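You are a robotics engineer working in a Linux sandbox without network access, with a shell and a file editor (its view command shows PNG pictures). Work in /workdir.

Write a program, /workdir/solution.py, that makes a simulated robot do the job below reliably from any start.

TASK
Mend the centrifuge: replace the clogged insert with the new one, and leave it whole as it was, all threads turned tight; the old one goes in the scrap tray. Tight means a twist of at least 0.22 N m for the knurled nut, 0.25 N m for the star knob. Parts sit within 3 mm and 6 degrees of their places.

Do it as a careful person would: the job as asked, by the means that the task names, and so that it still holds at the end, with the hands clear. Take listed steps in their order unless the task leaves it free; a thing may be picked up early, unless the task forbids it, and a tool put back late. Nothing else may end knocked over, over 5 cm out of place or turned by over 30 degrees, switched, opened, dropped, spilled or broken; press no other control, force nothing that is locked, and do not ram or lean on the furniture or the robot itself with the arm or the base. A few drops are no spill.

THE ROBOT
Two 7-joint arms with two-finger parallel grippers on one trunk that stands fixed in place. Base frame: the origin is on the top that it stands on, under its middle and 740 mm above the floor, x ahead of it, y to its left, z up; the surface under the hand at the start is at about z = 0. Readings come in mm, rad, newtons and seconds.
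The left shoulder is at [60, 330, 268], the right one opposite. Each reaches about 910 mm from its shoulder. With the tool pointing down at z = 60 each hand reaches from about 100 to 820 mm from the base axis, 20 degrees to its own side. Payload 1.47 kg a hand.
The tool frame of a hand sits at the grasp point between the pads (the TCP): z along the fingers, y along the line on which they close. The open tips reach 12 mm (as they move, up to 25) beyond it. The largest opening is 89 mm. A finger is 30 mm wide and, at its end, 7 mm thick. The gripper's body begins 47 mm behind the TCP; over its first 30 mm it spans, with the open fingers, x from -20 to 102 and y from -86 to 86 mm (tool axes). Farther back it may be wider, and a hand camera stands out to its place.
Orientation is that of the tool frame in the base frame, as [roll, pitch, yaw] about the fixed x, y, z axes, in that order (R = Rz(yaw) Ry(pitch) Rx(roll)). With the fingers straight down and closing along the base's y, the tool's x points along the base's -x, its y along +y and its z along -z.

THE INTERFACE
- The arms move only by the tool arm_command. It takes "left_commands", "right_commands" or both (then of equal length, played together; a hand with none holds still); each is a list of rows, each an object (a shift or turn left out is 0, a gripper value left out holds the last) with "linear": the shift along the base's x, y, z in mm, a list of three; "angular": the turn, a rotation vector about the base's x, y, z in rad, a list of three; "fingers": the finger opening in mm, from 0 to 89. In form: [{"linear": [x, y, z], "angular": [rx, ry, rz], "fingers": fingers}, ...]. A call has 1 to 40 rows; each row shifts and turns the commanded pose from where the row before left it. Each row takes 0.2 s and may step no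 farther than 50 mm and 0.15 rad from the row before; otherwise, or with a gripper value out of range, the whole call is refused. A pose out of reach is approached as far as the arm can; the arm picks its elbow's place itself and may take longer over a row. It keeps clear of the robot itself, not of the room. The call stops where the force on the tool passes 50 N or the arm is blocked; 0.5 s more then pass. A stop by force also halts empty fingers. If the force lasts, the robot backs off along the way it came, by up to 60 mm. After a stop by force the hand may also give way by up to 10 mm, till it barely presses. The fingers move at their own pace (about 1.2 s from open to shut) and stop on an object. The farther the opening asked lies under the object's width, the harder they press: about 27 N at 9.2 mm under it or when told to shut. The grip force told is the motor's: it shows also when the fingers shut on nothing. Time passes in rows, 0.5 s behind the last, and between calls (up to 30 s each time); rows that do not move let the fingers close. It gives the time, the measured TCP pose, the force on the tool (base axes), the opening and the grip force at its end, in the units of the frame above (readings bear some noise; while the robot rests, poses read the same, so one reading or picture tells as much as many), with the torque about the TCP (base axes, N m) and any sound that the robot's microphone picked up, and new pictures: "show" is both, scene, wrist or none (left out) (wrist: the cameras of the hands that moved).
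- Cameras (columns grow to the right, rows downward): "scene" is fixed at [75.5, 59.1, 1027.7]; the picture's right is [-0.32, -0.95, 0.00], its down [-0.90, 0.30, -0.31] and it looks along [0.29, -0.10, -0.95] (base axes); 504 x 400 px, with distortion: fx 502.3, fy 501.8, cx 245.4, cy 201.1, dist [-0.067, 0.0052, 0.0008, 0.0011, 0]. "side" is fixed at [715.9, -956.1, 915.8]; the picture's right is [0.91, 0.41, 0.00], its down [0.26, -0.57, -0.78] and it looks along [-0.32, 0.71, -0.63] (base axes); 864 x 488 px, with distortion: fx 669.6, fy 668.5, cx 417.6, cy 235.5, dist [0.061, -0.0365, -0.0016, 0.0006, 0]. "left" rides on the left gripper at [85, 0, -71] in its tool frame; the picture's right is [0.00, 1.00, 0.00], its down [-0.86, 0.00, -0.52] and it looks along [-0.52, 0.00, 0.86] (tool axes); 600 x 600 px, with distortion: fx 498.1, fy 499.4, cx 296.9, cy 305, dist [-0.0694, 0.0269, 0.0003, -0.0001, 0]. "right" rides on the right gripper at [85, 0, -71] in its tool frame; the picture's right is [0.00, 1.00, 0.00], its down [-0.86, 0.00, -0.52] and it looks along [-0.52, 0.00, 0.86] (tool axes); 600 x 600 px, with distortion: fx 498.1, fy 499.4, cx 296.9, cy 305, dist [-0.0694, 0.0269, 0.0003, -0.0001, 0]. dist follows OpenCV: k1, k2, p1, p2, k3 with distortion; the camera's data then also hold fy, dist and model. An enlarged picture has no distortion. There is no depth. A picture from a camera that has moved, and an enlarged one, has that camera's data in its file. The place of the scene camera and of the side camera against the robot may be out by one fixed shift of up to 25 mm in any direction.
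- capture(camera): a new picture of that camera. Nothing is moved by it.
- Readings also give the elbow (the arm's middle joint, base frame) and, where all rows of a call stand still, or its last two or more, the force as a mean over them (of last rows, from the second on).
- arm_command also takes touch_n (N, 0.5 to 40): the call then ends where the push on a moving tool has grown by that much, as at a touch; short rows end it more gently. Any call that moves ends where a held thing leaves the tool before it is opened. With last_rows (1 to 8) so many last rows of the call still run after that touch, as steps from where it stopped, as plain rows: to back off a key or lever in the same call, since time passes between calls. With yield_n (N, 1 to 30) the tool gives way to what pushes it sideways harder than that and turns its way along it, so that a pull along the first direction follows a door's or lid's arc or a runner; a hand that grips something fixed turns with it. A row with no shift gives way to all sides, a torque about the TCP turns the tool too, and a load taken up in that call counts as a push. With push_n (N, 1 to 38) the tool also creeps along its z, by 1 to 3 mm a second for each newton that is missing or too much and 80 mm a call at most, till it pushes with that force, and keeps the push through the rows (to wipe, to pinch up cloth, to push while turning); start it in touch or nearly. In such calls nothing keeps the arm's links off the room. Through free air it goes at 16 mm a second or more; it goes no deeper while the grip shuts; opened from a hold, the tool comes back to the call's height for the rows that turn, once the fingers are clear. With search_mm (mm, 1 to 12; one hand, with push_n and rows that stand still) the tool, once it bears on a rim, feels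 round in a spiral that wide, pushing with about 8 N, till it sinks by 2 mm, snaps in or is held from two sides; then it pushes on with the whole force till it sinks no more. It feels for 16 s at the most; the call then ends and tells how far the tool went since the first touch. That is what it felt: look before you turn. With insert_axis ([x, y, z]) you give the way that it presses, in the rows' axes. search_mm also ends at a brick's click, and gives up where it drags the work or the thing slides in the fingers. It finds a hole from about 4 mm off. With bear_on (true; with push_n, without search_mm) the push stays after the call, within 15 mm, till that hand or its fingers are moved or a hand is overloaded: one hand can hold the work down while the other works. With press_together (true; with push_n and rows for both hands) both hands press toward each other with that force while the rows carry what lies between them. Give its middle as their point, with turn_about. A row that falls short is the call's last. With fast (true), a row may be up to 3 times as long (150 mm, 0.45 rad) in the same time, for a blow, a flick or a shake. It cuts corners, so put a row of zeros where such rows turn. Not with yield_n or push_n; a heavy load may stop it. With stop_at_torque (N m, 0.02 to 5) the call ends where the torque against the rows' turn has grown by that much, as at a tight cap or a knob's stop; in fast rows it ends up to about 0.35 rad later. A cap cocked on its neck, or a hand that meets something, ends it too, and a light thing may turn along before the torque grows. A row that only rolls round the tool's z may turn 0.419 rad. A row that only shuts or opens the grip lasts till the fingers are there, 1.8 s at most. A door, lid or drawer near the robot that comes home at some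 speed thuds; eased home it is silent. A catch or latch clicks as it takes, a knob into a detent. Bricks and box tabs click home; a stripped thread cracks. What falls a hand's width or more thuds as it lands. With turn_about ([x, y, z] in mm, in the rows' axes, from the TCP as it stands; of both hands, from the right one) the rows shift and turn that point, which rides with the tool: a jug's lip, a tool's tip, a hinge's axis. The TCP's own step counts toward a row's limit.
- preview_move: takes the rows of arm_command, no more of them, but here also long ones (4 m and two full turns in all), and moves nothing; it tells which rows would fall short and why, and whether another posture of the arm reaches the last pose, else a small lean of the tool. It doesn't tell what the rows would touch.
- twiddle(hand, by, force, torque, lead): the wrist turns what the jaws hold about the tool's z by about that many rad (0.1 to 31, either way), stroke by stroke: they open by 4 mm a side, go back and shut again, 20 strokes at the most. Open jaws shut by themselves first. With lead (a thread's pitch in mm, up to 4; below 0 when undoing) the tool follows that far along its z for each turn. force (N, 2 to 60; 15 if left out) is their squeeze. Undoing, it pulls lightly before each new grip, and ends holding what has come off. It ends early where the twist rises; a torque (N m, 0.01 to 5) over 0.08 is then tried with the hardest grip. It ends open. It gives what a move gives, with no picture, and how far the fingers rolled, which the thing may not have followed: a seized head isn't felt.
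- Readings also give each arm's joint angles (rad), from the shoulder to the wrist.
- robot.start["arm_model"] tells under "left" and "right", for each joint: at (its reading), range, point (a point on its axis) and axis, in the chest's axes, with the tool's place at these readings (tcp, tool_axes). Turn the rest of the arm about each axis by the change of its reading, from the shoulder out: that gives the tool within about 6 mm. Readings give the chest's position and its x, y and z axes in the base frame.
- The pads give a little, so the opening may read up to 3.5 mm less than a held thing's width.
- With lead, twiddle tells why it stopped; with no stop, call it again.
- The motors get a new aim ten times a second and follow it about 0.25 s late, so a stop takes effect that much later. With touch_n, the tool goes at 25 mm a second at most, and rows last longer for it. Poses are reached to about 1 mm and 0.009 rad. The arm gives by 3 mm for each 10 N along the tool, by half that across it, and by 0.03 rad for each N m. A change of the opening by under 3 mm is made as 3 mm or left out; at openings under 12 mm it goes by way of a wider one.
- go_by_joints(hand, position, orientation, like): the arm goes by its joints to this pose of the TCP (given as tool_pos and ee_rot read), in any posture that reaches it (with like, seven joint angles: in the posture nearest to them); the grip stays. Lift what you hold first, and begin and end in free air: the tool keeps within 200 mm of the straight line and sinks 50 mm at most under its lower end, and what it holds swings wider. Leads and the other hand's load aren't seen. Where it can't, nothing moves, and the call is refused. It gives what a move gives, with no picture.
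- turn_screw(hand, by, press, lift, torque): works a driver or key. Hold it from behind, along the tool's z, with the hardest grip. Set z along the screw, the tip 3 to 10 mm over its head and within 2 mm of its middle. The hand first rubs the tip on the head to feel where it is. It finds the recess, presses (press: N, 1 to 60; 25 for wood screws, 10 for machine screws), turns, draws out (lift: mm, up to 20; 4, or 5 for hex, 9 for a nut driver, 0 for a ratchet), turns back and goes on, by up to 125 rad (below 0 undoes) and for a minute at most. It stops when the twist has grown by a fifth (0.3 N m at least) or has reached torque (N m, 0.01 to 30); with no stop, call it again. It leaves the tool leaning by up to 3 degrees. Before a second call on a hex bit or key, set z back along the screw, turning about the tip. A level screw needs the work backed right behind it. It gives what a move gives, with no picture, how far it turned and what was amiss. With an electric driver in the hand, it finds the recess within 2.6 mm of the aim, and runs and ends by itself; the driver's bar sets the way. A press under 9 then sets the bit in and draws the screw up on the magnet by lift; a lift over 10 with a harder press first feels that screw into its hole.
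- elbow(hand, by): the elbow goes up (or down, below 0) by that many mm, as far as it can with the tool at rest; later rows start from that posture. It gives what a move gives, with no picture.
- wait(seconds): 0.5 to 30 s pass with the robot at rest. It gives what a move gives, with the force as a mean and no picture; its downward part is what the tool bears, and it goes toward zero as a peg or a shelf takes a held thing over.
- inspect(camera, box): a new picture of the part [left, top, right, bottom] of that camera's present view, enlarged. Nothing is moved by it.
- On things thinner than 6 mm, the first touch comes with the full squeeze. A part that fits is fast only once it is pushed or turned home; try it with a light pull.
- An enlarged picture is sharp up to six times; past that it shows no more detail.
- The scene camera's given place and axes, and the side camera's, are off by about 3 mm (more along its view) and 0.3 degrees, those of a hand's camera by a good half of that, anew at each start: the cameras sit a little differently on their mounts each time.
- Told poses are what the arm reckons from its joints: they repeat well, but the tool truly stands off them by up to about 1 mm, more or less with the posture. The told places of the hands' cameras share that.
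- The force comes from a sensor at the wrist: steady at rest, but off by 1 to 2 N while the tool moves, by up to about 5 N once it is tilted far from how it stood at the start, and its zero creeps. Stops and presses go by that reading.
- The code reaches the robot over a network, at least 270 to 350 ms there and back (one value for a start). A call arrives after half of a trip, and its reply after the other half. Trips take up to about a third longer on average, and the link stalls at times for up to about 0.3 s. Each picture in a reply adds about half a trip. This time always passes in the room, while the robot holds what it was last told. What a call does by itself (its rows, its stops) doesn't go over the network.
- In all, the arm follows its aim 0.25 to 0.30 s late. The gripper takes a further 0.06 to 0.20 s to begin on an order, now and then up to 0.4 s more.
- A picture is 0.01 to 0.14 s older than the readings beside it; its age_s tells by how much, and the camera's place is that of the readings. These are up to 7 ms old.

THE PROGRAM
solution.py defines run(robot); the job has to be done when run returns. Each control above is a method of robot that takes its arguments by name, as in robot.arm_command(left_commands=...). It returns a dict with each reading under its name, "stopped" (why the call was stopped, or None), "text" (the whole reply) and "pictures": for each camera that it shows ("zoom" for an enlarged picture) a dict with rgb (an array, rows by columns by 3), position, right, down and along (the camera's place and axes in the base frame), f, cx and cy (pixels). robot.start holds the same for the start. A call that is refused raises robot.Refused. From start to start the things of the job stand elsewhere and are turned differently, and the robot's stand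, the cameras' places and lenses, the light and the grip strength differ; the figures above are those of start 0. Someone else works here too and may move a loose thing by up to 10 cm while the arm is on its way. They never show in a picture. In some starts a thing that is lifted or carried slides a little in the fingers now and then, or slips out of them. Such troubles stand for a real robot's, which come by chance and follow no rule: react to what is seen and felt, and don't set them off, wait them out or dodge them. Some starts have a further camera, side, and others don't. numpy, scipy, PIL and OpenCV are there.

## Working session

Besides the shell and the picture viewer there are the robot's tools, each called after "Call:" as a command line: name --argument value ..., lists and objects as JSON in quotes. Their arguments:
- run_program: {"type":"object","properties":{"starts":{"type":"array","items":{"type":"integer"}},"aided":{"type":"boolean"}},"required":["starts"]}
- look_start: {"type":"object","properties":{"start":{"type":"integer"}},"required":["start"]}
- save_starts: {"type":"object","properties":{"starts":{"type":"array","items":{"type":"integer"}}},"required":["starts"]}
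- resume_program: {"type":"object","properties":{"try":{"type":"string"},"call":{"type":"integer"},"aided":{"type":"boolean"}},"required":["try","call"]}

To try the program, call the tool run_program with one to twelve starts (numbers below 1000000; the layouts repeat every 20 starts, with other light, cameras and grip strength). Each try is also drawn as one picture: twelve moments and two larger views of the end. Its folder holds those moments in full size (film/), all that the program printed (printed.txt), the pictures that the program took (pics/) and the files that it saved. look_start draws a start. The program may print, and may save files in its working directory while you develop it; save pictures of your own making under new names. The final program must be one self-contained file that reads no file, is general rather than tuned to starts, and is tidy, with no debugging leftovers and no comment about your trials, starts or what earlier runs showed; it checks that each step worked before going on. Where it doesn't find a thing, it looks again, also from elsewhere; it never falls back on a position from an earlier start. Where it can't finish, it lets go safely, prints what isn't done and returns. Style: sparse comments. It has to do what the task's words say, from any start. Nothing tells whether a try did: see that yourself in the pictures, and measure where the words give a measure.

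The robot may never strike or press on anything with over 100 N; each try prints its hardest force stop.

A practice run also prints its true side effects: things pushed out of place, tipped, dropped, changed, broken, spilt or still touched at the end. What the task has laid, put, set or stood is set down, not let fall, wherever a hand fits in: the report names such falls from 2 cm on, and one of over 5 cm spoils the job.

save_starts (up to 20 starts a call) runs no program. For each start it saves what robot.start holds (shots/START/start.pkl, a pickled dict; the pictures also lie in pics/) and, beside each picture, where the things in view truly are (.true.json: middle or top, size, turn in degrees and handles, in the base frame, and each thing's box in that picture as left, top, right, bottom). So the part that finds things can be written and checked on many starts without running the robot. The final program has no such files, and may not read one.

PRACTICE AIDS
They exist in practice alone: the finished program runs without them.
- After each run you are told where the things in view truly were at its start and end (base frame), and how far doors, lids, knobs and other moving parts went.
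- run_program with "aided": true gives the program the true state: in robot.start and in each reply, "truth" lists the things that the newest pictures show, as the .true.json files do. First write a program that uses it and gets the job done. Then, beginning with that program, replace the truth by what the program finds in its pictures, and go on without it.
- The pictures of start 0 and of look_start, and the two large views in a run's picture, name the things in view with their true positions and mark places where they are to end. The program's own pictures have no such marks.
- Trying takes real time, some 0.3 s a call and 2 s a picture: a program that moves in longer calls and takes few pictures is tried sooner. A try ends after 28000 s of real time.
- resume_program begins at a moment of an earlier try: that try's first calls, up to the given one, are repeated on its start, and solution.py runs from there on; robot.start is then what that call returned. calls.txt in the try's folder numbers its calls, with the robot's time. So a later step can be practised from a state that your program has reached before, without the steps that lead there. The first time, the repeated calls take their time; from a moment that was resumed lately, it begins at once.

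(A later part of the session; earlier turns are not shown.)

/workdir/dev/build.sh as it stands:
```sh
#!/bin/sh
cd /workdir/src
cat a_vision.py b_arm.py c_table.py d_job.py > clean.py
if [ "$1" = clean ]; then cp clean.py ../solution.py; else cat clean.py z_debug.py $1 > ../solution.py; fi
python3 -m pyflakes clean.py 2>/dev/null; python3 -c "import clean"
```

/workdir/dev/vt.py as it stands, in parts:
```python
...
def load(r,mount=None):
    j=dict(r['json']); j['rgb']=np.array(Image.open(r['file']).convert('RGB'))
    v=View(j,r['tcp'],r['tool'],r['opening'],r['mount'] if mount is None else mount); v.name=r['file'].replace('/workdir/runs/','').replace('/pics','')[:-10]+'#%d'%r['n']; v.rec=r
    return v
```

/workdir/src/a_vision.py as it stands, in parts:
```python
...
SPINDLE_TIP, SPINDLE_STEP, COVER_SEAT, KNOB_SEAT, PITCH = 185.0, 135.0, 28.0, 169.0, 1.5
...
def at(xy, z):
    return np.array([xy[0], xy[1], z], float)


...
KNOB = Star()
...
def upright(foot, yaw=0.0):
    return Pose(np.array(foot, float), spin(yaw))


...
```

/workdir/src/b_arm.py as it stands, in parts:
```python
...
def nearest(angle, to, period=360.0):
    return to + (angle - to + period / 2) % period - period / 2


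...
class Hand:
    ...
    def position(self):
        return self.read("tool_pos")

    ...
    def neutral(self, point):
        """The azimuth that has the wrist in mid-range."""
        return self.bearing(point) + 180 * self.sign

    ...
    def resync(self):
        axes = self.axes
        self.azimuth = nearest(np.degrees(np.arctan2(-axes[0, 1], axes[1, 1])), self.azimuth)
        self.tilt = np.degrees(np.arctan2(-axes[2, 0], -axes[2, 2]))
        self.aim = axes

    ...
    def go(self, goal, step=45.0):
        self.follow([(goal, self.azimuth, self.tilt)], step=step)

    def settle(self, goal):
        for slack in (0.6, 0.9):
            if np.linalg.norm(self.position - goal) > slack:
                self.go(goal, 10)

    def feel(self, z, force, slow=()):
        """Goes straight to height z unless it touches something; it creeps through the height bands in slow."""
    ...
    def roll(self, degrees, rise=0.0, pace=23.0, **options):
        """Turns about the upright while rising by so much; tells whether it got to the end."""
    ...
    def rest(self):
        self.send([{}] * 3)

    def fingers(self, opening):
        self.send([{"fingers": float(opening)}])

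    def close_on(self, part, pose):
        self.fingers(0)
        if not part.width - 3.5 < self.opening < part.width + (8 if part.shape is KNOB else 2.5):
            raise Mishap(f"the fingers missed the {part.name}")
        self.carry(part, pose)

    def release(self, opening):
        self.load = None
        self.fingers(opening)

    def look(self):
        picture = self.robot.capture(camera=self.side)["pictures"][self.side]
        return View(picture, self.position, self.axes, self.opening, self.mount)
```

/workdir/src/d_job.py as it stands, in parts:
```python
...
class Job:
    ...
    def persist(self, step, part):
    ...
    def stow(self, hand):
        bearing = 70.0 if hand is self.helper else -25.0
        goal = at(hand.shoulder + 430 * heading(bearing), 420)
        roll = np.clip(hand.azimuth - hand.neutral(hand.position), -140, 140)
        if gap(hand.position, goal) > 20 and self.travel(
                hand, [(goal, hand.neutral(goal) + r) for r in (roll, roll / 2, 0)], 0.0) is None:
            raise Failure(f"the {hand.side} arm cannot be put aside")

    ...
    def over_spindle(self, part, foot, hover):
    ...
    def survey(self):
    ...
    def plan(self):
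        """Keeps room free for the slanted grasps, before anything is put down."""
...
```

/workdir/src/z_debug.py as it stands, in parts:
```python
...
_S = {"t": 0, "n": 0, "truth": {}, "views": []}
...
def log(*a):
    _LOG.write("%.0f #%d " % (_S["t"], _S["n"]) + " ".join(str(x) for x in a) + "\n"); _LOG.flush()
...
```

View /workdir/runs/013_start0/film.png

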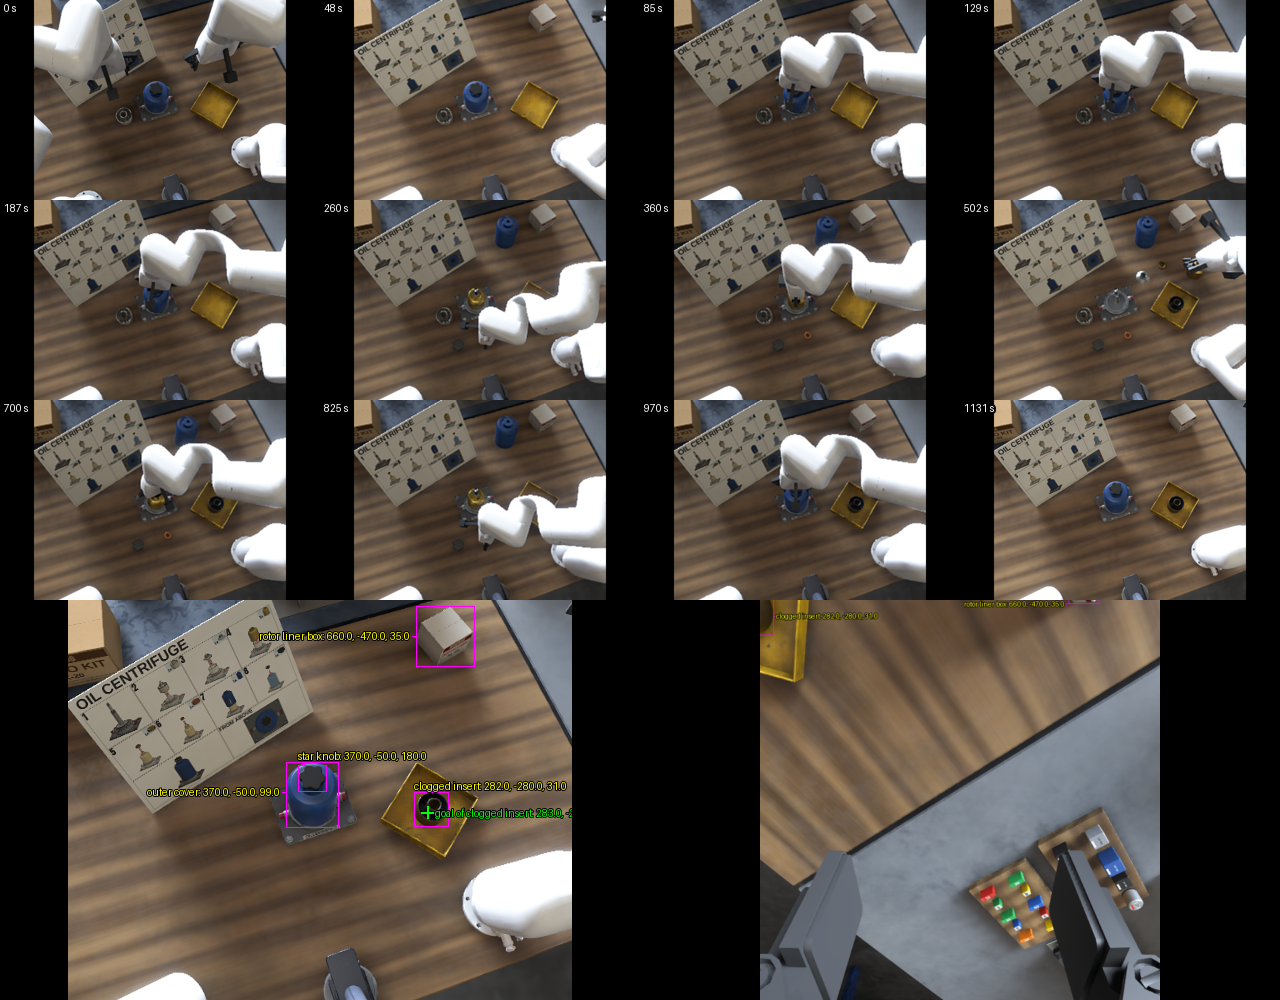

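```bash
cd /workdir; for s in 0 4 5; do echo == $s; grep -B7 -A22 "left the tool" runs/013_start$s/log.txt | grep -v "truth" | cut -c1-190 | sed 's/send<//' ; done
```

```text
== 0
854 #382   r feel<pick_up 1 [625.6, -275.1, 196.9] q7 2 F [-0.4, 0.4, 0.0] Tz -0.01 w 68.0 0.1  
854 #383    sight COVER P([625.23, -274.89, 0.0] y-66 l0 s0.85) d [0.09, 0.03, 0.0]
857 #384   r feel<pick_up 3 [625.8, -274.9, 152.8] q7 2 F [-0.4, 0.0, 0.1] Tz -0.01 w 68.0 0.0  
857 #385    sight COVER P([625.45, -274.92, 0.0] y-66 l0 s0.82) d [0.22, -0.04, 0.0]
860 #386   r fingers<close_on 1 [626.0, -274.9, 153.1] q7 2 F [0.1, 0.6, 0.3] Tz -0.02 w 42.0 26.7  
862 #387   r follow<go 4 [625.3, -274.5, 172.2] q7 2 F [-0.4, 0.3, 0.2] Tz -0.01 w 3.2 1.1 stopped in row 4 (right hand): the held thing left the tool; the commanded pose is now the 
862 #387 ! pick_up the outer cover slipped out of the fingers
862 #387 ! fetch the outer cover slipped out of the fingers
862 #387 ! install the outer cover slipped out of the fingers
862 #387 > recover outer cover
864 #388   r fingers<back_off 1 [625.2, -274.5, 172.2] q7 2 F [-0.5, 0.3, 0.2] Tz -0.01 w 68.4 0.0  
866 #389   r feel<back_off 2 [625.1, -274.7, 197.1] q7 2 F [-0.3, 0.3, 0.2] Tz -0.02 w 68.4 0.0  
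866 #389 > search outer cover
869 #391   r follow<travel 7 [588.2, -277.6, 420.4] q7 -1 F [-1.8, 0.4, 0.6] Tz -0.07 w 88.8 0.1  
869 #391 < travel right -31.0 = -174.4
870 #392   r rest<overlook 3 [588.3, -277.5, 420.0] q7 -1 F [-1.6, 0.5, 0.8] Tz -0.07 w 88.8 0.0  
870 #393 < find_upright outer cover 0.6 = P([626.69, -275.29, 0.0] y0 l0 s0.95)
874 #395   r follow<travel 2 [588.3, -277.5, 420.0] q7 -1 F [-1.5, 0.6, 0.8] Tz -0.08 w 88.8 0.1  
874 #395 < travel right -31.0 = -174.4
875 #396   r rest<overlook 3 [588.3, -277.5, 420.0] q7 -1 F [-1.5, 0.6, 0.7] Tz -0.08 w 88.8 0.0  
875 #397 < find_tray = None
875 #397 > install outer cover
875 #397 > fetch outer cover
875 #397 > pick_up right outer cover
878 #399   r follow<travel 7 [626.4, -275.1, 195.8] q7 2 F [-0.2, 0.2, 0.2] Tz -0.02 w 68.0 0.1  
878 #399 < travel right 0.0 43.0 68 = -174.5
880 #400   r feel<pick_up 1 [626.3, -275.3, 196.2] q7 2 F [-0.4, 0.1, 0.1] Tz -0.02 w 68.0 0.1  
880 #401    sight COVER P([625.94, -274.83, 0.0] y0 l0 s0.85) d [-0.75, 0.46, 0.0]
== 4
694 #319    sight NUT P([351.18, -98.91, 0.0] y25 l0 s0.85) d [0.04, -0.36, 0.0]
696 #320   r follow<go 2 [351.3, -99.3, 26.2] q7 1 F [0.5, 0.1, 0.6] Tz -0.01 w 60.1 0.0  ['stops so far: 1, the hardest at 50 N']
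698 #321   r fingers<close_on 1 [351.2, -99.2, 26.7] q7 1 F [0.5, -0.1, 0.7] Tz 0.0 w 36.8 27.9  ['stops so far: 1, the hardest at 50 N']
699 #322   r follow<go 4 [351.5, -99.0, 47.1] q7 1 F [0.5, 0.0, -0.4] Tz -0.01 w 36.8 27.7  ['stops so far: 1, the hardest at 50 N']
699 #322 < pick_up = True
699 #322 > put_on knurled nut
703 #324   r follow<travel 15 [378.5, 87.1, 229.8] q7 2 F [0.6, 0.2, 0.7] Tz -0.01 w 0.0 15.8 stopped in row 12 (right hand): the held thing left the tool; the commanded pose is now th 
703 #324 ! travel the knurled nut slipped out of the fingers
703 #324 ! put_on the knurled nut slipped out of the fingers
703 #324 ! install the knurled nut slipped out of the fingers
703 #324 > recover knurled nut
705 #325   r fingers<back_off 1 [378.1, 86.9, 229.6] q7 2 F [0.3, 0.1, 0.5] Tz -0.01 w 60.1 0.1  ['stops so far: 1, the hardest at 50 N']
707 #326   r feel<back_off 2 [377.9, 86.7, 255.1] q7 1 F [0.5, 0.1, 0.3] Tz -0.01 w 60.1 0.0  ['stops so far: 1, the hardest at 50 N']
707 #326 > search knurled nut
709 #328   r follow<travel 7 [356.9, 58.8, 419.8] q7 -3 F [0.3, 2.0, -0.4] Tz -0.08 w 88.8 0.1  ['stops so far: 1, the hardest at 50 N']
709 #328 < travel right -31.0 = -127.3
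711 #329   r rest<overlook 3 [356.9, 58.9, 419.7] q7 -4 F [0.4, 1.9, -0.3] Tz -0.08 w 88.8 0.1  ['stops so far: 1, the hardest at 50 N']
711 #330 < find_upright knurled nut 0.6 = P([377.02, 51.21, 0.0] y0 l0 s0.99)
714 #332   r follow<travel 2 [356.9, 58.9, 419.7] q7 -4 F [0.4, 2.0, -0.1] Tz -0.07 w 88.8 0.1  ['stops so far: 1, the hardest at 50 N']
714 #332 < travel right -31.0 = -127.3
715 #333   r rest<overlook 3 [356.9, 58.9, 419.7] q7 -4 F [0.4, 1.8, -0.2] Tz -0.07 w 88.8 0.0  ['stops so far: 1, the hardest at 50 N']
715 #334 < find_tray = None
715 #334 > install knurled nut
715 #334 > fetch knurled nut
715 #334 > pick_up right knurled nut
715 #334 < travel right 0.0 41.0 60 = None
715 #334 < pick_up = False
715 #334 > shift knurled nut
715 #334 ! shift there is no way to the knurled nut
== 5
345 #157 < is_threaded = False
346 #158   r feel<take_off 1 [371.4, 51.3, 170.8] q7 -151 F [0.2, -0.4, -0.7] Tz 0.01 w 36.9 27.6  
348 #159   r follow<go 5 [371.5, 51.5, 233.9] q7 -154 F [-0.2, -0.2, -0.7] Tz -0.01 w 36.9 28.0  
348 #160    sight_load NUT P([370.67, 50.9, 206.06] y-150 l1 s0.86) d [0.19, 2.29, 1.04]
348 #160 > stand right
348 #160 > set_down right
356 #162   r follow<travel 39 [415.9, -283.7, 91.4] q7 -24 F [0.0, 0.0, 0.0] Tz 0.0 w 0.0 9.1 stopped in row 34 (right hand): the held thing left the tool; the commanded pose is now th 
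356 #162 ! travel the knurled nut slipped out of the fingers
356 #162 ! set_down the knurled nut slipped out of the fingers
356 #162 ! stand the knurled nut slipped out of the fingers
356 #162 ! park the knurled nut slipped out of the fingers
356 #162 > recover knurled nut
358 #163   r fingers<back_off 1 [416.1, -284.1, 91.5] q7 -24 F [0.1, 0.1, 0.0] Tz 0.01 w 60.4 0.1  
360 #164   r feel<back_off 2 [416.0, -283.8, 116.6] q7 -25 F [-0.1, -0.4, -0.3] Tz 0.0 w 60.4 0.0  
360 #164 > search knurled nut
364 #166   r follow<travel 13 [380.8, -287.0, 420.5] q7 -14 F [-0.7, -0.1, 0.4] Tz 0.02 w 88.7 0.0  
364 #166 < travel right -31.0 = -172.5
366 #167   r rest<overlook 3 [380.8, -287.0, 420.1] q7 -14 F [-0.7, 0.1, 0.4] Tz 0.0 w 88.7 0.0  
366 #168 < find_upright knurled nut 0.6 = P([443.56, -263.29, 0.0] y0 l0 s0.88)
368 #170   r follow<travel 2 [381.5, -288.5, 420.1] q7 -14 F [-0.8, -0.4, 0.3] Tz 0.05 w 88.7 0.0  
368 #170 < travel right -31.0 = -172.5
370 #171   r rest<overlook 3 [381.5, -288.5, 420.1] q7 -14 F [-1.0, 0.0, 0.4] Tz 0.02 w 88.7 0.0  
370 #172 < find_tray = P([277.49, -174.81, 0.0] y27 l0 s0.97)
370 #172 > park knurled nut
370 #172 > park rotor cover
370 #172 > take_off rotor cover
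375 #174   r follow<travel 17 [371.0, 52.0, 224.0] q7 5 F [-0.4, -0.6, 0.2] Tz 0.0 w 60.0 0.0  
375 #174 < travel right 0.0 79.0 60 = -129.2
380 #175   r feel<take_off 5 [371.2, 52.0, 141.2] q7 11 F [-0.2, -0.4, -0.2] Tz 0.01 w 60.0 0.1  
```

```bash
cd /workdir; ls pics | head -50; grep -B12 -A28 "rotor cover slipped" runs/013_start4/log.txt | grep -v "truth" | cut -c1-170 | sed 's/send<//' | head -60; grep -n "50 N" runs/013_start4/log.txt | head -2 | cut -c1-250
```

```text
a.png
all_left.png
all_right.png
all_scene.png
b.png
647 #295   r follow<go 2 [474.8, -225.1, 103.1] q7 -0 F [0.2, -0.3, 0.7] Tz -0.01 w 60.3 0.1  
649 #296   r fingers<close_on 1 [474.8, -225.2, 102.9] q7 0 F [0.4, 0.5, 0.8] Tz 0.0 w 35.1 28.2  
650 #297   r follow<go 4 [474.8, -225.3, 123.0] q7 1 F [0.5, 0.1, -0.6] Tz -0.01 w 35.1 27.6  
650 #297 < pick_up = True
650 #297 > put_on rotor cover
656 #299   r follow<travel 22 [370.5, 150.5, 307.7] q7 3 F [0.4, 0.0, -0.6] Tz -0.01 w 35.1 27.2  
656 #299 < travel right 0.0 167.0 None = -122.9
657 #300   r follow<go 2 [372.5, 151.4, 302.8] q7 3 F [0.3, 0.2, -0.5] Tz -0.02 w 35.1 28.0  
657 #301    sight_load BOWL P([371.5, 151.52, 199.73] y-30 l0 s0.86) d [0.38, 0.07, -0.18]
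659 #302   r follow<go 2 [371.1, 150.5, 303.1] q7 3 F [0.4, 0.0, -0.7] Tz 0.0 w 35.1 28.1  
669 #303   r feel<put_on 31 [370.7, 150.7, 149.7] q7 4 F [-2.6, -3.1, 5.0] Tz -0.15 w 21.6 28.6 stopped in row 26 (right hand): the force on the tool passed its limi
669 #303 ! put_on the rotor cover slipped out of the fingers
669 #303 ! install the rotor cover slipped out of the fingers
669 #303 > recover rotor cover
671 #304   r fingers<back_off 1 [369.8, 149.8, 147.9] q7 4 F [0.5, 0.1, 0.6] Tz 0.0 w 60.3 0.0  ['stops so far: 1, the hardest at 50 N']
673 #305   r feel<back_off 2 [369.8, 149.3, 173.0] q7 4 F [0.6, -0.1, 0.7] Tz -0.02 w 60.3 0.1  ['stops so far: 1, the hardest at 50 N']
673 #305 > search rotor cover
675 #307   r follow<travel 4 [370.5, 150.8, 244.6] q7 3 F [0.5, -0.1, 0.4] Tz -0.01 w 60.3 0.0  ['stops so far: 1, the hardest at 50 N']
675 #307 < travel right 0.0 104.0 60 = -122.9
675 #308 < find_on_spindle rotor cover = P([371.23, 151.29, 37.0] y0 l0 s0.67)
679 #310   r follow<travel 7 [351.1, 120.7, 420.4] q7 -2 F [0.6, 1.6, -0.1] Tz -0.04 w 88.8 0.1  ['stops so far: 1, the hardest at 50 N']
679 #310 < travel right -31.0 = -122.8
680 #311   r rest<overlook 3 [351.1, 121.0, 420.1] q7 -2 F [0.6, 1.4, -0.2] Tz -0.04 w 88.8 0.0  ['stops so far: 1, the hardest at 50 N']
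680 #312 < find_tray = None
680 #312 > install rotor cover
680 #312 > install knurled nut
680 #312 > fetch knurled nut
680 #312 > pick_up right knurled nut
684 #314   r follow<travel 12 [350.6, -98.9, 179.4] q7 -1 F [0.5, 0.3, 0.4] Tz -0.01 w 60.1 0.0  ['stops so far: 1, the hardest at 50 N']
684 #314 < travel right 0.0 41.0 60 = -141.5
689 #315   r feel<pick_up 6 [350.4, -98.8, 67.5] q7 0 F [0.5, 0.0, 0.5] Tz -0.01 w 60.1 0.0  ['stops so far: 1, the hardest at 50 N']
689 #316    sight NUT P([351.13, -98.55, 0.0] y25 l0 s0.78) d [0.07, 0.32, 0.0]
691 #317   r follow<go 2 [351.5, -98.8, 67.7] q7 0 F [0.7, 0.0, 0.5] Tz -0.02 w 60.1 0.1  ['stops so far: 1, the hardest at 50 N']
694 #318   r feel<pick_up 3 [351.2, -98.2, 27.3] q7 1 F [0.5, 0.2, 0.5] Tz 0.0 w 60.1 0.0  ['stops so far: 1, the hardest at 50 N']
694 #319    sight NUT P([351.18, -98.91, 0.0] y25 l0 s0.85) d [0.04, -0.36, 0.0]
696 #320   r follow<go 2 [351.3, -99.3, 26.2] q7 1 F [0.5, 0.1, 0.6] Tz -0.01 w 60.1 0.0  ['stops so far: 1, the hardest at 50 N']
698 #321   r fingers<close_on 1 [351.2, -99.2, 26.7] q7 1 F [0.5, -0.1, 0.7] Tz 0.0 w 36.8 27.9  ['stops so far: 1, the hardest at 50 N']
699 #322   r follow<go 4 [351.5, -99.0, 47.1] q7 1 F [0.5, 0.0, -0.4] Tz -0.01 w 36.8 27.7  ['stops so far: 1, the hardest at 50 N']
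699 #322 < pick_up = True
397:669 #303   r send<feel<put_on 31 [370.7, 150.7, 149.7] q7 4 F [-2.6, -3.1, 5.0] Tz -0.15 w 21.6 28.6 stopped in row 26 (right hand): the force on the tool passed its limit at 50 N (the readin ['stops so far: 1, the hardest at 50 N']
401:671 #304   r send<fingers<back_off 1 [369.8, 149.8, 147.9] q7 4 F [0.5, 0.1, 0.6] Tz 0.0 w 60.3 0.0  ['stops so far: 1, the hardest at 50 N']
```

```bash
cd /workdir; grep -B10 -A45 "pick_up the thrust collar is not" runs/013_start10/log.txt | cut -c1-280 | sed 's/send<//' | head -70
```

```text
838 #397       truth knurled nut err [1.5, 1.9, 2.2]
840 #398   r follow<go 4 [369.8, 149.5, 230.1] q7 -8 F [-0.6, 0.1, 0.7] Tz -0.02 w 60.1 0.1  
840 #398 > install thrust collar
840 #398 > fetch thrust collar
840 #398 > pick_up right thrust collar
844 #400   r follow<travel 11 [224.7, 49.7, 72.9] q7 -29 F [-0.1, 0.1, 0.9] Tz 0.0 w 54.9 0.1  
844 #400 < travel right 0.0 40.6 55 = -113.4
845 #401   r feel<pick_up 1 [224.7, 49.8, 67.7] q7 -30 F [-0.4, 0.2, 0.7] Tz -0.01 w 54.9 0.0  
845 #402    sight COLLAR P([211.98, 51.89, 0.0] y-20 l0 s0.01) d [-12.67, 2.13, 0.0]
845 #402       truth thrust collar err [82.0, 8.9, 0.1]
845 #402 ! pick_up the thrust collar is not where it was
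845 #402 ! fetch the thrust collar is not where it was
845 #402 ! install the thrust collar is not where it was
845 #402 > recover thrust collar
847 #403   r fingers<back_off 1 [224.7, 49.9, 67.8] q7 -30 F [-0.4, 0.1, 0.8] Tz 0.0 w 54.9 0.1  
848 #404   r feel<back_off 2 [225.1, 49.8, 92.2] q7 -27 F [-0.5, 0.5, 0.7] Tz 0.0 w 54.9 0.1  
848 #404 > search thrust collar
852 #406   r follow<travel 13 [210.8, 16.6, 420.5] q7 -33 F [-0.4, 0.1, 1.0] Tz -0.03 w 88.8 0.1  
852 #406 < travel right -31.0 = -113.4
854 #407   r rest<overlook 3 [210.8, 16.6, 420.4] q7 -33 F [-0.4, 0.5, 0.9] Tz -0.04 w 88.8 0.0  
854 #408 < find_upright thrust collar 0.6 = P([130.35, 42.37, 0.0] y0 l0 s0.99)
857 #410   r follow<travel 2 [209.8, 17.0, 420.1] q7 -33 F [-0.4, 0.1, 0.8] Tz -0.03 w 88.8 0.1  
857 #410 < travel right -31.0 = -113.4
858 #411   r rest<overlook 3 [209.8, 17.0, 420.1] q7 -33 F [-0.4, 0.4, 0.8] Tz -0.04 w 88.8 0.0  
858 #412 < find_tray = P([208.71, -173.72, 0.0] y-22 l0 s0.96)
858 #412 > install thrust collar
858 #412 > fetch thrust collar
858 #412 > pick_up right thrust collar
858 #412 < travel right 0.0 40.6 55 = None
858 #412 < pick_up = False
858 #412 > shift thrust collar
858 #412 ! shift there is no way to the thrust collar
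858 #412 ! fetch there is no way to the thrust collar
858 #412 ! install there is no way to the thrust collar
858 #412 > recover thrust collar
861 #413   r fingers<back_off 1 [209.8, 17.0, 420.1] q7 -33 F [-0.2, 0.5, 1.0] Tz -0.03 w 54.9 0.1  
861 #413 > search thrust collar
861 #413 < travel right -31.0 = None
861 #413 ! search no view of the table can be reached
861 #413 ! recover no view of the table can be reached
861 #413 > recover thrust collar
862 #414   r fingers<back_off 1 [209.8, 17.0, 420.1] q7 -33 F [-0.5, 0.3, 1.0] Tz -0.04 w 54.9 0.0  
862 #414 > search thrust collar
862 #414 < travel right -31.0 = None
862 #414 ! search no view of the table can be reached
862 #414 ! recover no view of the table can be reached
862 #414 > recover thrust collar
863 #415   r fingers<back_off 1 [209.8, 17.0, 420.1] q7 -33 F [-0.4, 0.3, 1.0] Tz -0.04 w 54.9 0.1  
863 #415 > search thrust collar
863 #415 < travel right -31.0 = None
863 #415 ! search no view of the table can be reached
863 #415 ! recover no view of the table can be reached
863 #415 > recover thrust collar
864 #416   r fingers<back_off 1 [209.8, 17.0, 420.1] q7 -33 F [-0.2, 0.3, 1.0] Tz -0.02 w 54.9 0.0  
864 #416 > search thrust collar
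864 #416 < travel right -31.0 = None
```

```bash
cd /workdir; cat > dev/stats.py <<'E'
import sys,re,glob,collections,numpy as np,pickle
S=collections.defaultdict(list)
names={'KNOB':'knob','COVER':'outer','COLLAR':'collar','NUT':'nut','BOWL':'rotor cover','CONE':'cone','INSERT':'insert'}
H={'KNOB':22,'COVER':141,'COLLAR':12.2,'NUT':13,'BOWL':84,'CONE':22,'INSERT':54}
for f in sorted(sum([glob.glob(f'/workdir/runs/{a}_start*/dump.pkl') for a in sys.argv[1:]],[])):
    d=pickle.load(open(f,'rb'))
    for v in d['views']:
        for caller,who,shape,f0,a0,f1,a1,s in v['fits']:
            if shape not in H: continue
            mid=f1+a1[:,2]*H[shape]/2
            ts=[np.array(t['centre']) for n,t in v['truth'].items() if names[shape] in n]
            e=min([mid-t for t in ts],key=np.linalg.norm) if ts else np.full(3,np.nan)
            S[shape,caller,who].append((s,*e,*(f1-f0)))
for k in sorted(S):
    a=np.array(S[k]); ok=a[:,0]>0.3
    print('%-7s%-9s%-11s n%3d  s min %.2f p10 %.2f med %.2f | exy max %.1f  ez %.1f..%.1f | dxy max %.1f dz %.1f..%.1f'%(*k,len(a),a[:,0].min(),np.percentile(a[:,0],10),np.median(a[:,0]),np.nanmax(np.r_[0,np.hypot(a[ok,1],a[ok,2])]),np.nanmin(np.r_[a[ok,3],99]),np.nanmax(np.r_[a[ok,3],-99]),np.hypot(a[ok,4],a[ok,5]).max(),a[ok,6].min(),a[ok,6].max()))
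E
python3 dev/stats.py 013; for s in 0 1 2 3 4 5 6 10; do echo -n "$s: put_on feels: "; awk '/> put_on/{if(n)printf "%s:%d ",p,n; p=$5" "$6; n=0} /feel<put_on/{n++} END{printf "%s:%d\n",p,n}' runs/013_start$s/log.txt; done; grep -c "roll<start_thread 2" runs/013_start*/log.txt
```

```text
BOWL   install  sight       n  7  s min 0.66 p10 0.66 med 0.68 | exy max 2.0  ez -1.4..-0.3 | dxy max 1.4 dz -1.4..-0.3
BOWL   pick_up  sight       n 16  s min 0.73 p10 0.75 med 0.79 | exy max 2.2  ez -0.0..0.0 | dxy max 0.5 dz 0.0..0.0
BOWL   put_on   sight_load  n  8  s min 0.78 p10 0.79 med 0.85 | exy max 1.2  ez -1.0..0.2 | dxy max 1.4 dz -1.1..0.3
BOWL   set_down sight       n  8  s min 0.74 p10 0.74 med 0.76 | exy max 2.0  ez -0.0..0.0 | dxy max 0.8 dz 0.0..0.0
BOWL   set_down sight_load  n  8  s min 0.81 p10 0.81 med 0.83 | exy max 1.6  ez -0.7..0.1 | dxy max 1.2 dz -0.2..0.3
BOWL   take_off sight       n  8  s min 0.67 p10 0.67 med 0.68 | exy max 1.5  ez -1.5..-0.3 | dxy max 0.9 dz -1.5..-0.3
BOWL   take_off sight_load  n  8  s min 0.78 p10 0.80 med 0.85 | exy max 1.4  ez -0.7..0.4 | dxy max 0.9 dz -0.6..0.1
COLLAR install  sight       n  6  s min 0.59 p10 0.59 med 0.65 | exy max 1.7  ez -0.6..-0.1 | dxy max 1.5 dz -0.7..-0.2
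COLLAR pick_up  sight       n 13  s min 0.01 p10 0.77 med 0.86 | exy max 1.9  ez 0.1..0.1 | dxy max 0.5 dz 0.0..0.0
COLLAR put_on   sight_load  n  6  s min 0.76 p10 0.78 med 0.82 | exy max 1.6  ez -0.9..-0.2 | dxy max 1.1 dz -0.8..0.1
COLLAR set_down sight       n  8  s min 0.85 p10 0.86 med 0.89 | exy max 2.0  ez 0.1..0.1 | dxy max 0.8 dz 0.0..0.0
COLLAR set_down sight_load  n  8  s min 0.81 p10 0.83 med 0.89 | exy max 1.8  ez -1.0..0.5 | dxy max 0.7 dz -0.2..0.8
COLLAR take_off sight       n  8  s min 0.59 p10 0.59 med 0.63 | exy max 1.3  ez -0.9..0.2 | dxy max 1.6 dz -1.0..0.1
COLLAR take_off sight_load  n  8  s min 0.77 p10 0.79 med 0.84 | exy max 1.7  ez -1.1..0.5 | dxy max 1.6 dz -1.1..-0.1
CONE   install  sight       n  8  s min 0.63 p10 0.64 med 0.66 | exy max 1.7  ez -0.3..0.3 | dxy max 1.9 dz -0.3..0.3
CONE   pick_up  sight       n 16  s min 0.71 p10 0.76 med 0.85 | exy max 5.9  ez -0.0..0.0 | dxy max 4.1 dz 0.0..0.0
CONE   put_on   sight_load  n  8  s min 0.87 p10 0.90 med 0.92 | exy max 2.8  ez -0.1..0.9 | dxy max 5.7 dz -1.4..0.8
CONE   set_down sight       n  8  s min 0.78 p10 0.79 med 0.82 | exy max 5.7  ez -0.0..0.0 | dxy max 4.2 dz 0.0..0.0
CONE   set_down sight_load  n  8  s min 0.83 p10 0.83 med 0.86 | exy max 4.8  ez -0.5..0.8 | dxy max 4.7 dz -1.9..0.4
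CONE   take_off sight       n  8  s min 0.67 p10 0.67 med 0.68 | exy max 1.7  ez -0.3..0.4 | dxy max 2.1 dz -0.3..0.4
CONE   take_off sight_load  n 16  s min 0.66 p10 0.67 med 0.84 | exy max 3.3  ez -1.1..1.1 | dxy max 3.8 dz -1.1..0.9
COVER  install  sight       n  6  s min 0.79 p10 0.80 med 0.83 | exy max 1.7  ez -0.9..0.7 | dxy max 0.6 dz -0.4..1.2
COVER  pick_up  sight       n 15  s min 0.16 p10 0.77 med 0.88 | exy max 2.9  ez -0.5..-0.5 | dxy max 1.8 dz 0.0..0.0
COVER  put_on   sight_load  n  6  s min 0.88 p10 0.89 med 0.91 | exy max 2.2  ez -0.6..0.7 | dxy max 1.1 dz -0.6..0.4
COVER  set_down sight       n  8  s min 0.79 p10 0.81 med 0.86 | exy max 2.4  ez -0.5..-0.5 | dxy max 1.3 dz 0.0..0.0
COVER  set_down sight_load  n  8  s min 0.86 p10 0.87 med 0.89 | exy max 2.4  ez -0.5..1.1 | dxy max 1.4 dz -0.4..1.4
COVER  take_off sight       n  8  s min 0.79 p10 0.81 med 0.82 | exy max 1.8  ez -0.7..0.6 | dxy max 0.4 dz -0.2..1.1
COVER  take_off sight_load  n  8  s min 0.88 p10 0.89 med 0.91 | exy max 1.9  ez -0.8..0.6 | dxy max 0.8 dz -0.2..0.5
INSERT install  sight       n  8  s min 0.84 p10 0.84 med 0.87 | exy max 2.1  ez -0.0..0.8 | dxy max 2.3 dz -0.0..0.8
INSERT pick_up  sight       n 20  s min 0.73 p10 0.77 med 0.90 | exy max 2.2  ez -0.0..0.0 | dxy max 6.1 dz 0.0..0.0
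INSERT put_on   sight_load  n  8  s min 0.89 p10 0.91 med 0.93 | exy max 1.4  ez -0.3..1.1 | dxy max 1.2 dz 0.0..1.1
INSERT set_down sight       n 10  s min 0.51 p10 0.51 med 0.56 | exy max 2.6  ez -0.0..0.0 | dxy max 1.7 dz 0.0..0.0
INSERT set_down sight_load  n 10  s min 0.84 p10 0.85 med 0.89 | exy max 2.8  ez -0.8..0.8 | dxy max 1.4 dz -4.0..0.3
INSERT take_off sight       n  8  s min 0.88 p10 0.89 med 0.93 | exy max 1.7  ez -0.2..0.6 | dxy max 1.2 dz -0.2..0.6
INSERT take_off sight_load  n 16  s min 0.89 p10 0.91 med 0.93 | exy max 1.8  ez -0.3..1.4 | dxy max 1.1 dz -2.3..0.7
KNOB   install  sight       n  6  s min 0.69 p10 0.71 med 0.73 | exy max 1.5  ez 0.2..1.0 | dxy max 1.1 dz 0.2..1.0
KNOB   pick_up  sight       n 12  s min 0.55 p10 0.62 med 0.69 | exy max 1.8  ez -0.0..0.0 | dxy max 0.4 dz -0.0..0.0
KNOB   put_on   sight_load  n  6  s min 0.73 p10 0.73 med 0.74 | exy max 1.9  ez 0.6..1.4 | dxy max 1.6 dz 0.2..1.1
KNOB   set_down sight       n  8  s min 0.61 p10 0.64 med 0.67 | exy max 1.6  ez -0.0..0.0 | dxy max 1.0 dz 0.0..0.0
KNOB   set_down sight_load  n  8  s min 0.70 p10 0.72 med 0.77 | exy max 1.7  ez -0.0..1.3 | dxy max 1.5 dz -0.4..0.7
KNOB   take_off sight       n  8  s min 0.71 p10 0.73 med 0.75 | exy max 1.8  ez -0.1..1.1 | dxy max 1.2 dz -0.1..1.1
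KNOB   take_off sight_load  n  8  s min 0.70 p10 0.72 med 0.74 | exy max 2.2  ez -0.0..1.6 | dxy max 1.6 dz -0.5..1.2
NUT    install  sight       n  7  s min 0.53 p10 0.56 med 0.62 | exy max 2.4  ez 0.2..2.2 | dxy max 1.8 dz -0.3..1.7
NUT    pick_up  sight       n 16  s min 0.68 p10 0.70 med 0.78 | exy max 1.7  ez -0.5..-0.5 | dxy max 2.0 dz 0.0..0.0
NUT    put_on   sight_load  n  7  s min 0.70 p10 0.73 med 0.77 | exy max 2.1  ez 0.4..1.7 | dxy max 1.9 dz -0.3..1.4
NUT    set_down sight       n  7  s min 0.74 p10 0.75 med 0.77 | exy max 1.1  ez -0.5..-0.5 | dxy max 1.8 dz 0.0..0.0
NUT    set_down sight_load  n  7  s min 0.71 p10 0.72 med 0.78 | exy max 1.8  ez -0.0..1.7 | dxy max 1.6 dz -0.7..0.9
NUT    take_off sight       n  8  s min 0.55 p10 0.56 med 0.58 | exy max 2.2  ez -0.1..1.6 | dxy max 1.2 dz -0.6..1.1
NUT    take_off sight_load  n  8  s min 0.79 p10 0.79 med 0.84 | exy max 1.3  ez 0.1..1.7 | dxy max 2.3 dz -3.4..1.5
0: put_on feels: new insert:1 separator cone:1 rotor cover:1 knurled nut:1 thrust collar:1 outer cover:1 star knob:1
1: put_on feels: new insert:1 separator cone:1 rotor cover:1 knurled nut:1 thrust collar:1 outer cover:1 star knob:1
2: put_on feels: new insert:5 separator cone:5 rotor cover:1 knurled nut:1 thrust collar:1 outer cover:1 star knob:1
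3: put_on feels: new insert:1 separator cone:1 rotor cover:1 knurled nut:1 thrust collar:1 outer cover:1 star knob:1
4: put_on feels: new insert:5 separator cone:1 rotor cover:1 knurled nut:0
5: put_on feels: new insert:6 separator cone:6 rotor cover:1 knurled nut:1 thrust collar:7 outer cover:1 star knob:1
6: put_on feels: new insert:5 separator cone:1 rotor cover:1 knurled nut:1 thrust collar:6 outer cover:1 star knob:1
10: put_on feels: new insert:1 separator cone:4 rotor cover:1 knurled nut:1
runs/013_start0/log.txt:2
runs/013_start1/log.txt:2
runs/013_start10/log.txt:1
runs/013_start2/log.txt:2
runs/013_start3/log.txt:2
runs/013_start4/log.txt:0
runs/013_start5/log.txt:2
runs/013_start6/log.txt:2
```

```bash
cd /workdir; for s in 0 1 2 3 5 6 10; do echo "== $s"; grep -E "rest<tighten|< tighten|torque grew" runs/013_start$s/log.txt | sed -E 's/.*q7 (-?[0-9]+) F.*Tz (-?[0-9.]+) .*torque grew.*/STOP(\1 \2)/; s/.*q7 (-?[0-9]+) F.*Tz (-?[0-9.]+) .*/\1:\2/; s/.*< tighten (.*) [-0-9.]+ = (.*)/[\1 \2]\n/' | tr '\n' ' ' | sed 's/  /\n/g'; done; sed -n '/> start_thread knurled/,/> install thrust/p' runs/013_start1/log.txt | cut -c1-150 | sed 's/send<//' | head -40
```

```text
== 0
STOP(-71 -0.18) -71:-0.12 -69:0.11 -67:0.08 -66:0.19 -64:0.22 -62:0.3 -60:0.34 [knurled nut True]
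STOP(-103 -0.03) -103:-0.11 -102:0.04 -100:0.08 -98:0.14 -96:-0.27 [star knob False]
STOP(-95 -0.11) -96:-0.26 -94:-0.24 -92:0.27 -90:0.03 [star knob False]
STOP(-89 -0.45) -90:-0.36 -89:0.45 -87:0.13 -85:0.23 -83:0.71 [star knob True]
== 1
STOP(-49 -0.11) -49:-0.07 -48:-0.07 -46:0.11 -45:0.13 [knurled nut False]
STOP(-41 -0.22) -41:0.03 -39:0.25 -38:0.18 -36:0.21 -35:0.26 -33:0.21 -31:0.31 -30:0.23 -28:0.26 -26:0.15 -24:0.26 -22:0.18 -21:0.24 -19:0.13 -17:-0.08 -15:0.1 [knurled nut False]
STOP(-15 -0.41) -15:-0.32 -14:0.11 -12:0.19 -11:0.3 -9:0.24 -7:0.14 -5:0.33 -4:0.13 -2:0.08 0:0.06 1:-0.02 [knurled nut False]
STOP(2 -0.36) 2:-0.18 3:-0.11 5:0.18 6:0.3 8:0.28 10:0.22 12:0.21 14:0.16 15:0.35 17:0.13 19:0.3 20:0.13 22:0.02 24:0.09 [knurled nut False]
STOP(28 -0.3) 28:-0.12 29:0.23 31:0.28 32:0.4 [knurled nut True]
STOP(92 -0.01) 91:-0.05 93:-0.08 95:-0.04 97:-0.01 [star knob False]
STOP(99 -0.28) 98:-0.26 100:0.37 102:0.08 103:0.19 105:0.06 107:0.57 109:0.7 [star knob True]
== 2
STOP(-65 -0.1) -65:-0.09 -64:0.09 -61:0.15 -59:0.05 [knurled nut False]
STOP(-58 -0.15) -59:-0.08 -57:0.16 -55:0.09 -53:0.15 -52:0.22 -50:0.3 -48:0.26 -45:0.17 -44:0.26 -42:0.34 -39:0.22 -38:0.23 -35:-0.11 -33:0.3 -32:0.01 [knurled nut False]
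STOP(-31 -0.31) -31:-0.21 -29:0.01 -27:-0.08 -25:0.14 [knurled nut False]
STOP(-24 -0.46) -25:-0.39 -23:0.26 -21:0.23 -19:0.17 -17:0.37 -15:0.36 [knurled nut True]
STOP(-99 -0.11) -99:-0.04 -98:0.12 -96:0.15 -94:-0.13 [star knob False]
STOP(-91 -0.04) -92:0.11 -90:0.16 -88:0.23 -86:0.4 -84:0.19 -83:0.68 [star knob True]
== 3
STOP(-145 -0.06) -146:-0.06 -144:0.08 -142:0.1 -140:0.13 -138:0.13 -136:0.25 -134:0.27 -132:0.31 -130:0.3 -128:0.26 -126:0.27 -124:0.3 -122:0.16 -120:0.02 -118:0.13 -116:0.05 [knurled nut False]
STOP(-115 -0.49) -115:-0.28 -114:-0.16 -112:0.02 -110:0.16 [knurled nut False]
STOP(-109 -0.27) -109:-0.14 -108:0.21 -106:0.28 -103:0.2 -102:0.12 -99:0.14 -97:0.11 -95:0.01 -94:0.16 -91:-0.04 [knurled nut False]
STOP(-88 -0.33) -89:-0.19 -87:0.11 -85:0.22 -83:0.26 -81:0.3 -79:0.2 -77:0.2 -75:0.16 -74:0.1 -72:0.25 -69:0.07 -67:0.0 -65:0.03 [knurled nut False]
STOP(-64 -0.38) -64:-0.21 -63:0.1 -61:0.21 -59:0.39 -57:0.34 [knurled nut True]
STOP(-102 -0.11) -102:-0.05 -101:0.1 -99:0.06 -97:0.12 -95:0.25 -93:0.0 -91:0.04 -89:0.13 [star knob False]
STOP(-88 -0.15) -88:-0.18 -87:0.24 -85:0.58 [star knob True]
== 5
STOP(-44 -0.1) -44:0.01 -43:0.07 -41:0.1 -39:0.07 [knurled nut False]
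STOP(-38 -0.23) -38:-0.17 -36:0.2 -35:0.33 -32:0.14 -31:0.45 -29:0.38 [knurled nut True]
STOP(-63 0.0) -63:-0.05 -61:0.11 -59:0.13 -57:0.07 -55:0.13 -53:0.03 [star knob False]
STOP(-52 -0.16) -52:-0.06 -51:0.27 -49:-0.08 -47:0.52 -45:-0.1 -43:0.67 -41:0.17 [star knob True]
== 6
STOP(-52 -0.14) -52:-0.08 -50:0.15 -49:0.15 -47:0.15 -45:0.17 -44:0.19 -41:0.08 -40:0.25 -38:0.14 -36:0.13 -35:0.16 -33:0.09 -31:0.19 -30:0.22 -28:0.23 -26:0.25 -24:0.45 [knurled nut True]
STOP(-100 0.05) -100:0.01 -98:0.05 -96:0.11 -94:0.08 -92:0.18 -90:0.24 -88:0.26 -86:0.27 -85:0.19 -82:0.18 -81:0.66 [star knob True]
== 10
STOP(-55 -0.14) -55:0.03 -53:0.02 -51:-0.03 -50:-0.01 [knurled nut False]
STOP(-49 -0.13) -49:0.02 -47:0.02 -45:0.07 -44:0.1 [knurled nut False]
STOP(-40 -0.23) -41:0.02 -39:0.1 -37:0.04 -36:0.27 -34:0.18 -32:0.2 -30:0.26 -28:0.14 -27:0.19 -24:0.22 -23:0.21 -21:0.19 -19:0.17 -17:-0.07 -15:0.08 [knurled nut False]
STOP(-14 -0.3) -14:-0.12 -14:0.3 -12:0.35 [knurled nut True]
678 #301 > start_thread knurled nut
679 #302   r follow<go 2 [368.9, 49.0, 160.1] q7 -15 F [0.2, -0.3, -1.0] Tz 0.02 w 36.3 28.2  
681 #303   r roll<start_thread 6 [368.0, 49.6, 160.4] q7 -143 F [-0.3, 0.9, -0.6] Tz 0.01 w 36.3 28.0  
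683 #304   r feel<start_thread 6 [368.1, 49.7, 158.8] q7 -143 F [-0.7, 0.7, -0.2] Tz 0.01 w 36.3 27.8 stopped in row 3 (right hand): the force on
689 #305   r roll<start_thread 26 [369.0, 48.3, 157.3] q7 126 F [0.0, -1.1, 2.7] Tz 0.04 w 36.3 28.2  
690 #306   r start_thread<g 1 [369.0, 48.3, 157.3] q7 126 F [1.9, -1.6, 2.3] Tz -0.04 w 36.3 28.4  
692 #307   r is_threaded<g 2 [369.0, 48.3, 157.3] q7 126 F [5.0, -0.4, -3.4] Tz -0.03 w 36.3 27.1  
693 #308   r is_threaded<g 1 [369.0, 48.3, 157.3] q7 126 F [2.4, -2.1, 2.5] Tz -0.03 w 36.3 27.9  
693 #308 < is_threaded = True
693 #308 > screw_down knurled nut
695 #309   r fingers<release 1 [369.0, 48.3, 157.3] q7 126 F [0.3, -0.2, -0.2] Tz 0.01 w 59.7 0.0  
698 #310   r roll<screw_down 12 [369.1, 48.9, 156.3] q7 -122 F [0.4, -0.2, -0.1] Tz 0.01 w 59.7 0.0  
700 #311   r follow<go 2 [369.6, 49.6, 157.7] q7 -122 F [0.2, -0.5, -0.3] Tz 0.0 w 59.7 0.0  
702 #312   r fingers<close_on 1 [369.7, 50.1, 158.1] q7 -122 F [2.8, 2.6, -0.3] Tz 0.0 w 36.7 27.2  
706 #313   r roll<screw_down 14 [369.8, 50.2, 156.7] q7 149 F [3.2, 2.2, 0.9] Tz 0.04 w 36.7 27.3  
708 #314   r fingers<release 1 [369.6, 50.2, 156.4] q7 149 F [0.3, -0.2, -0.1] Tz 0.0 w 60.1 0.1  
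712 #315   r roll<screw_down 14 [369.2, 49.5, 155.6] q7 -120 F [0.4, -0.4, -0.2] Tz 0.0 w 60.1 0.1  
713 #316   r follow<go 2 [369.6, 50.0, 156.9] q7 -120 F [0.3, -0.4, -0.3] Tz 0.0 w 60.1 0.1  
715 #317   r fingers<close_on 1 [369.7, 50.2, 156.9] q7 -120 F [0.5, 0.3, -0.1] Tz 0.0 w 37.1 28.5  
719 #318   r roll<screw_down 14 [369.6, 50.1, 155.7] q7 150 F [0.0, -0.7, 0.0] Tz 0.01 w 37.1 27.8  
721 #319   r fingers<release 1 [369.6, 50.1, 155.6] q7 150 F [0.1, -0.3, 0.0] Tz 0.0 w 60.5 0.1  
725 #320   r roll<screw_down 14 [369.5, 49.7, 155.6] q7 -120 F [0.1, -0.6, -0.4] Tz 0.0 w 60.5 0.0  
727 #321   r fingers<close_on 1 [369.6, 50.4, 155.8] q7 -120 F [1.2, 2.0, -0.2] Tz 0.0 w 36.7 27.7  
731 #322   r roll<screw_down 14 [369.8, 50.0, 154.7] q7 150 F [0.4, -0.5, 0.0] Tz 0.04 w 36.7 28.2  
732 #323   r fingers<release 1 [369.8, 50.0, 154.7] q7 150 F [0.1, -0.3, 0.0] Tz 0.01 w 59.7 0.1  
736 #324   r roll<screw_down 14 [370.0, 49.8, 154.2] q7 -121 F [0.4, -0.6, -0.1] Tz 0.01 w 59.7 0.0  
739 #325   r fingers<close_on 1 [370.2, 50.2, 154.3] q7 -121 F [2.6, 2.0, -0.1] Tz 0.0 w 36.7 26.7  
743 #326   r roll<screw_down 14 [370.1, 50.1, 153.1] q7 150 F [3.9, 1.0, -0.3] Tz 0.04 w 36.7 27.0  
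745 #327   r fingers<release 1 [369.3, 49.4, 153.1] q7 150 F [0.5, -0.1, -0.3] Tz 0.0 w 59.7 0.1  
748 #328   r roll<screw_down 14 [369.9, 49.8, 153.0] q7 -120 F [0.4, -0.2, -0.3] Tz 0.01 w 59.7 0.0  
751 #329   r fingers<close_on 1 [370.1, 50.1, 153.1] q7 -120 F [2.6, 2.5, -0.3] Tz 0.0 w 37.1 26.8  
755 #330   r roll<screw_down 14 [369.9, 50.2, 151.9] q7 150 F [4.5, 1.2, -0.2] Tz -0.01 w 37.1 26.2  
757 #331   r fingers<release 1 [369.9, 50.2, 151.9] q7 151 F [0.4, -0.4, -0.4] Tz 0.01 w 60.5 0.0  
761 #332   r roll<screw_down 14 [369.6, 50.0, 151.6] q7 -120 F [0.4, -0.2, -0.4] Tz 0.01 w 60.5 0.1  
762 #333   r fingers<close_on 1 [369.7, 50.3, 151.6] q7 -120 F [0.8, 0.5, 0.0] Tz -0.02 w 36.3 27.9  
771 #334   r roll<screw_down 40 [370.1, 50.3, 151.0] q7 21 F [3.2, 2.3, -0.1] Tz 0.03 w 36.3 27.7  
780 #335   r roll<screw_down 36 [369.7, 50.2, 150.7] q7 150 F [1.8, 0.5, 0.0] Tz -0.01 w 36.3 28.1  
783 #336   r fingers<release 1 [369.7, 50.2, 151.5] q7 150 F [0.4, -0.3, 0.2] Tz 0.0 w 59.7 0.0  
786 #337   r roll<screw_down 14 [369.7, 50.3, 151.6] q7 -120 F [0.7, -0.8, 0.2] Tz 0.01 w 59.7 0.0  
788 #338   r follow<go 2 [368.8, 49.3, 150.5] q7 -120 F [0.3, -0.4, 0.2] Tz 0.01 w 59.7 0.1  
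```

```bash
cd /workdir/src; cat > z_exp.py <<'E'
def _probe(self, part):
    hand, r = self.hand, self.hand.robot
    def yaw():
        hand.look(); return _S["truth"].get(part.name, {}).get("yaw")
    def reads(tag):
        a = []
        for _ in range(3): hand.rest(); a.append(float(hand.twist))
        b = [r.wait(seconds=1.0)["right_ft_torque"][2] for _ in range(2)]
        log("PROBE", tag, "wrist %.1f" % hand.wrist, "yaw", yaw(), a, b, "w", hand.opening)
    grasp, foot = part.grasp, part.pose.foot
    self.over_spindle(part, foot, SPINDLE_TIP + 35 - part.seat - grasp.height)
    hand.grasp = grasp
    tcp = grasp.tcp(foot, hand.azimuth)
    hand.settle(at(tcp, hand.position[2])); hand.feel(tcp[2], 6); hand.settle(tcp)
    if part.shape is KNOB: hand.roll(nearest(part.pose.yaw, hand.azimuth, 60) - hand.azimuth)
    reads("open")
    hand.close_on(part, part.pose); reads("closed")
    for i in range(8):
        hand.roll(2); reads("undo")
    hand.roll(30); reads("undone")
    hand.roll(-28); reads("back")
    for i in range(16 if part.shape is KNOB else 26):
        hand.roll(-2); reads("tight")
    hand.release(grasp.opening); reads("released")
    hand.close_on(part, part.pose); hand.roll(60); reads("loose"); hand.release(grasp.opening)
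    for i in range(2):
        out = r.twiddle(hand="right", by=3.0, force=27, torque=part.torque + 0.08, lead=1.5); hand.reading = out
        log("PROBE twiddle", out["text"].split("\n")[-3:], out["stopped"]); hand.azimuth = hand.neutral(hand.position) + hand.wrist; hand.resync(); reads("twiddled")
    hand.fingers(grasp.opening)
    part.pose = upright(foot, yaw())
    hand.go(at(hand.position, 240), 30)
def _exp(self):
    self.stow(self.helper); self.survey(); self.plan()
    _probe(self, self.stack[0])
    for p in self.stack[:3]: self.persist(self.park, p)
    _probe(self, self.stack[3])
Job.run=_exp
E
../dev/build.sh z_exp.py
```

```text
(no output)
```

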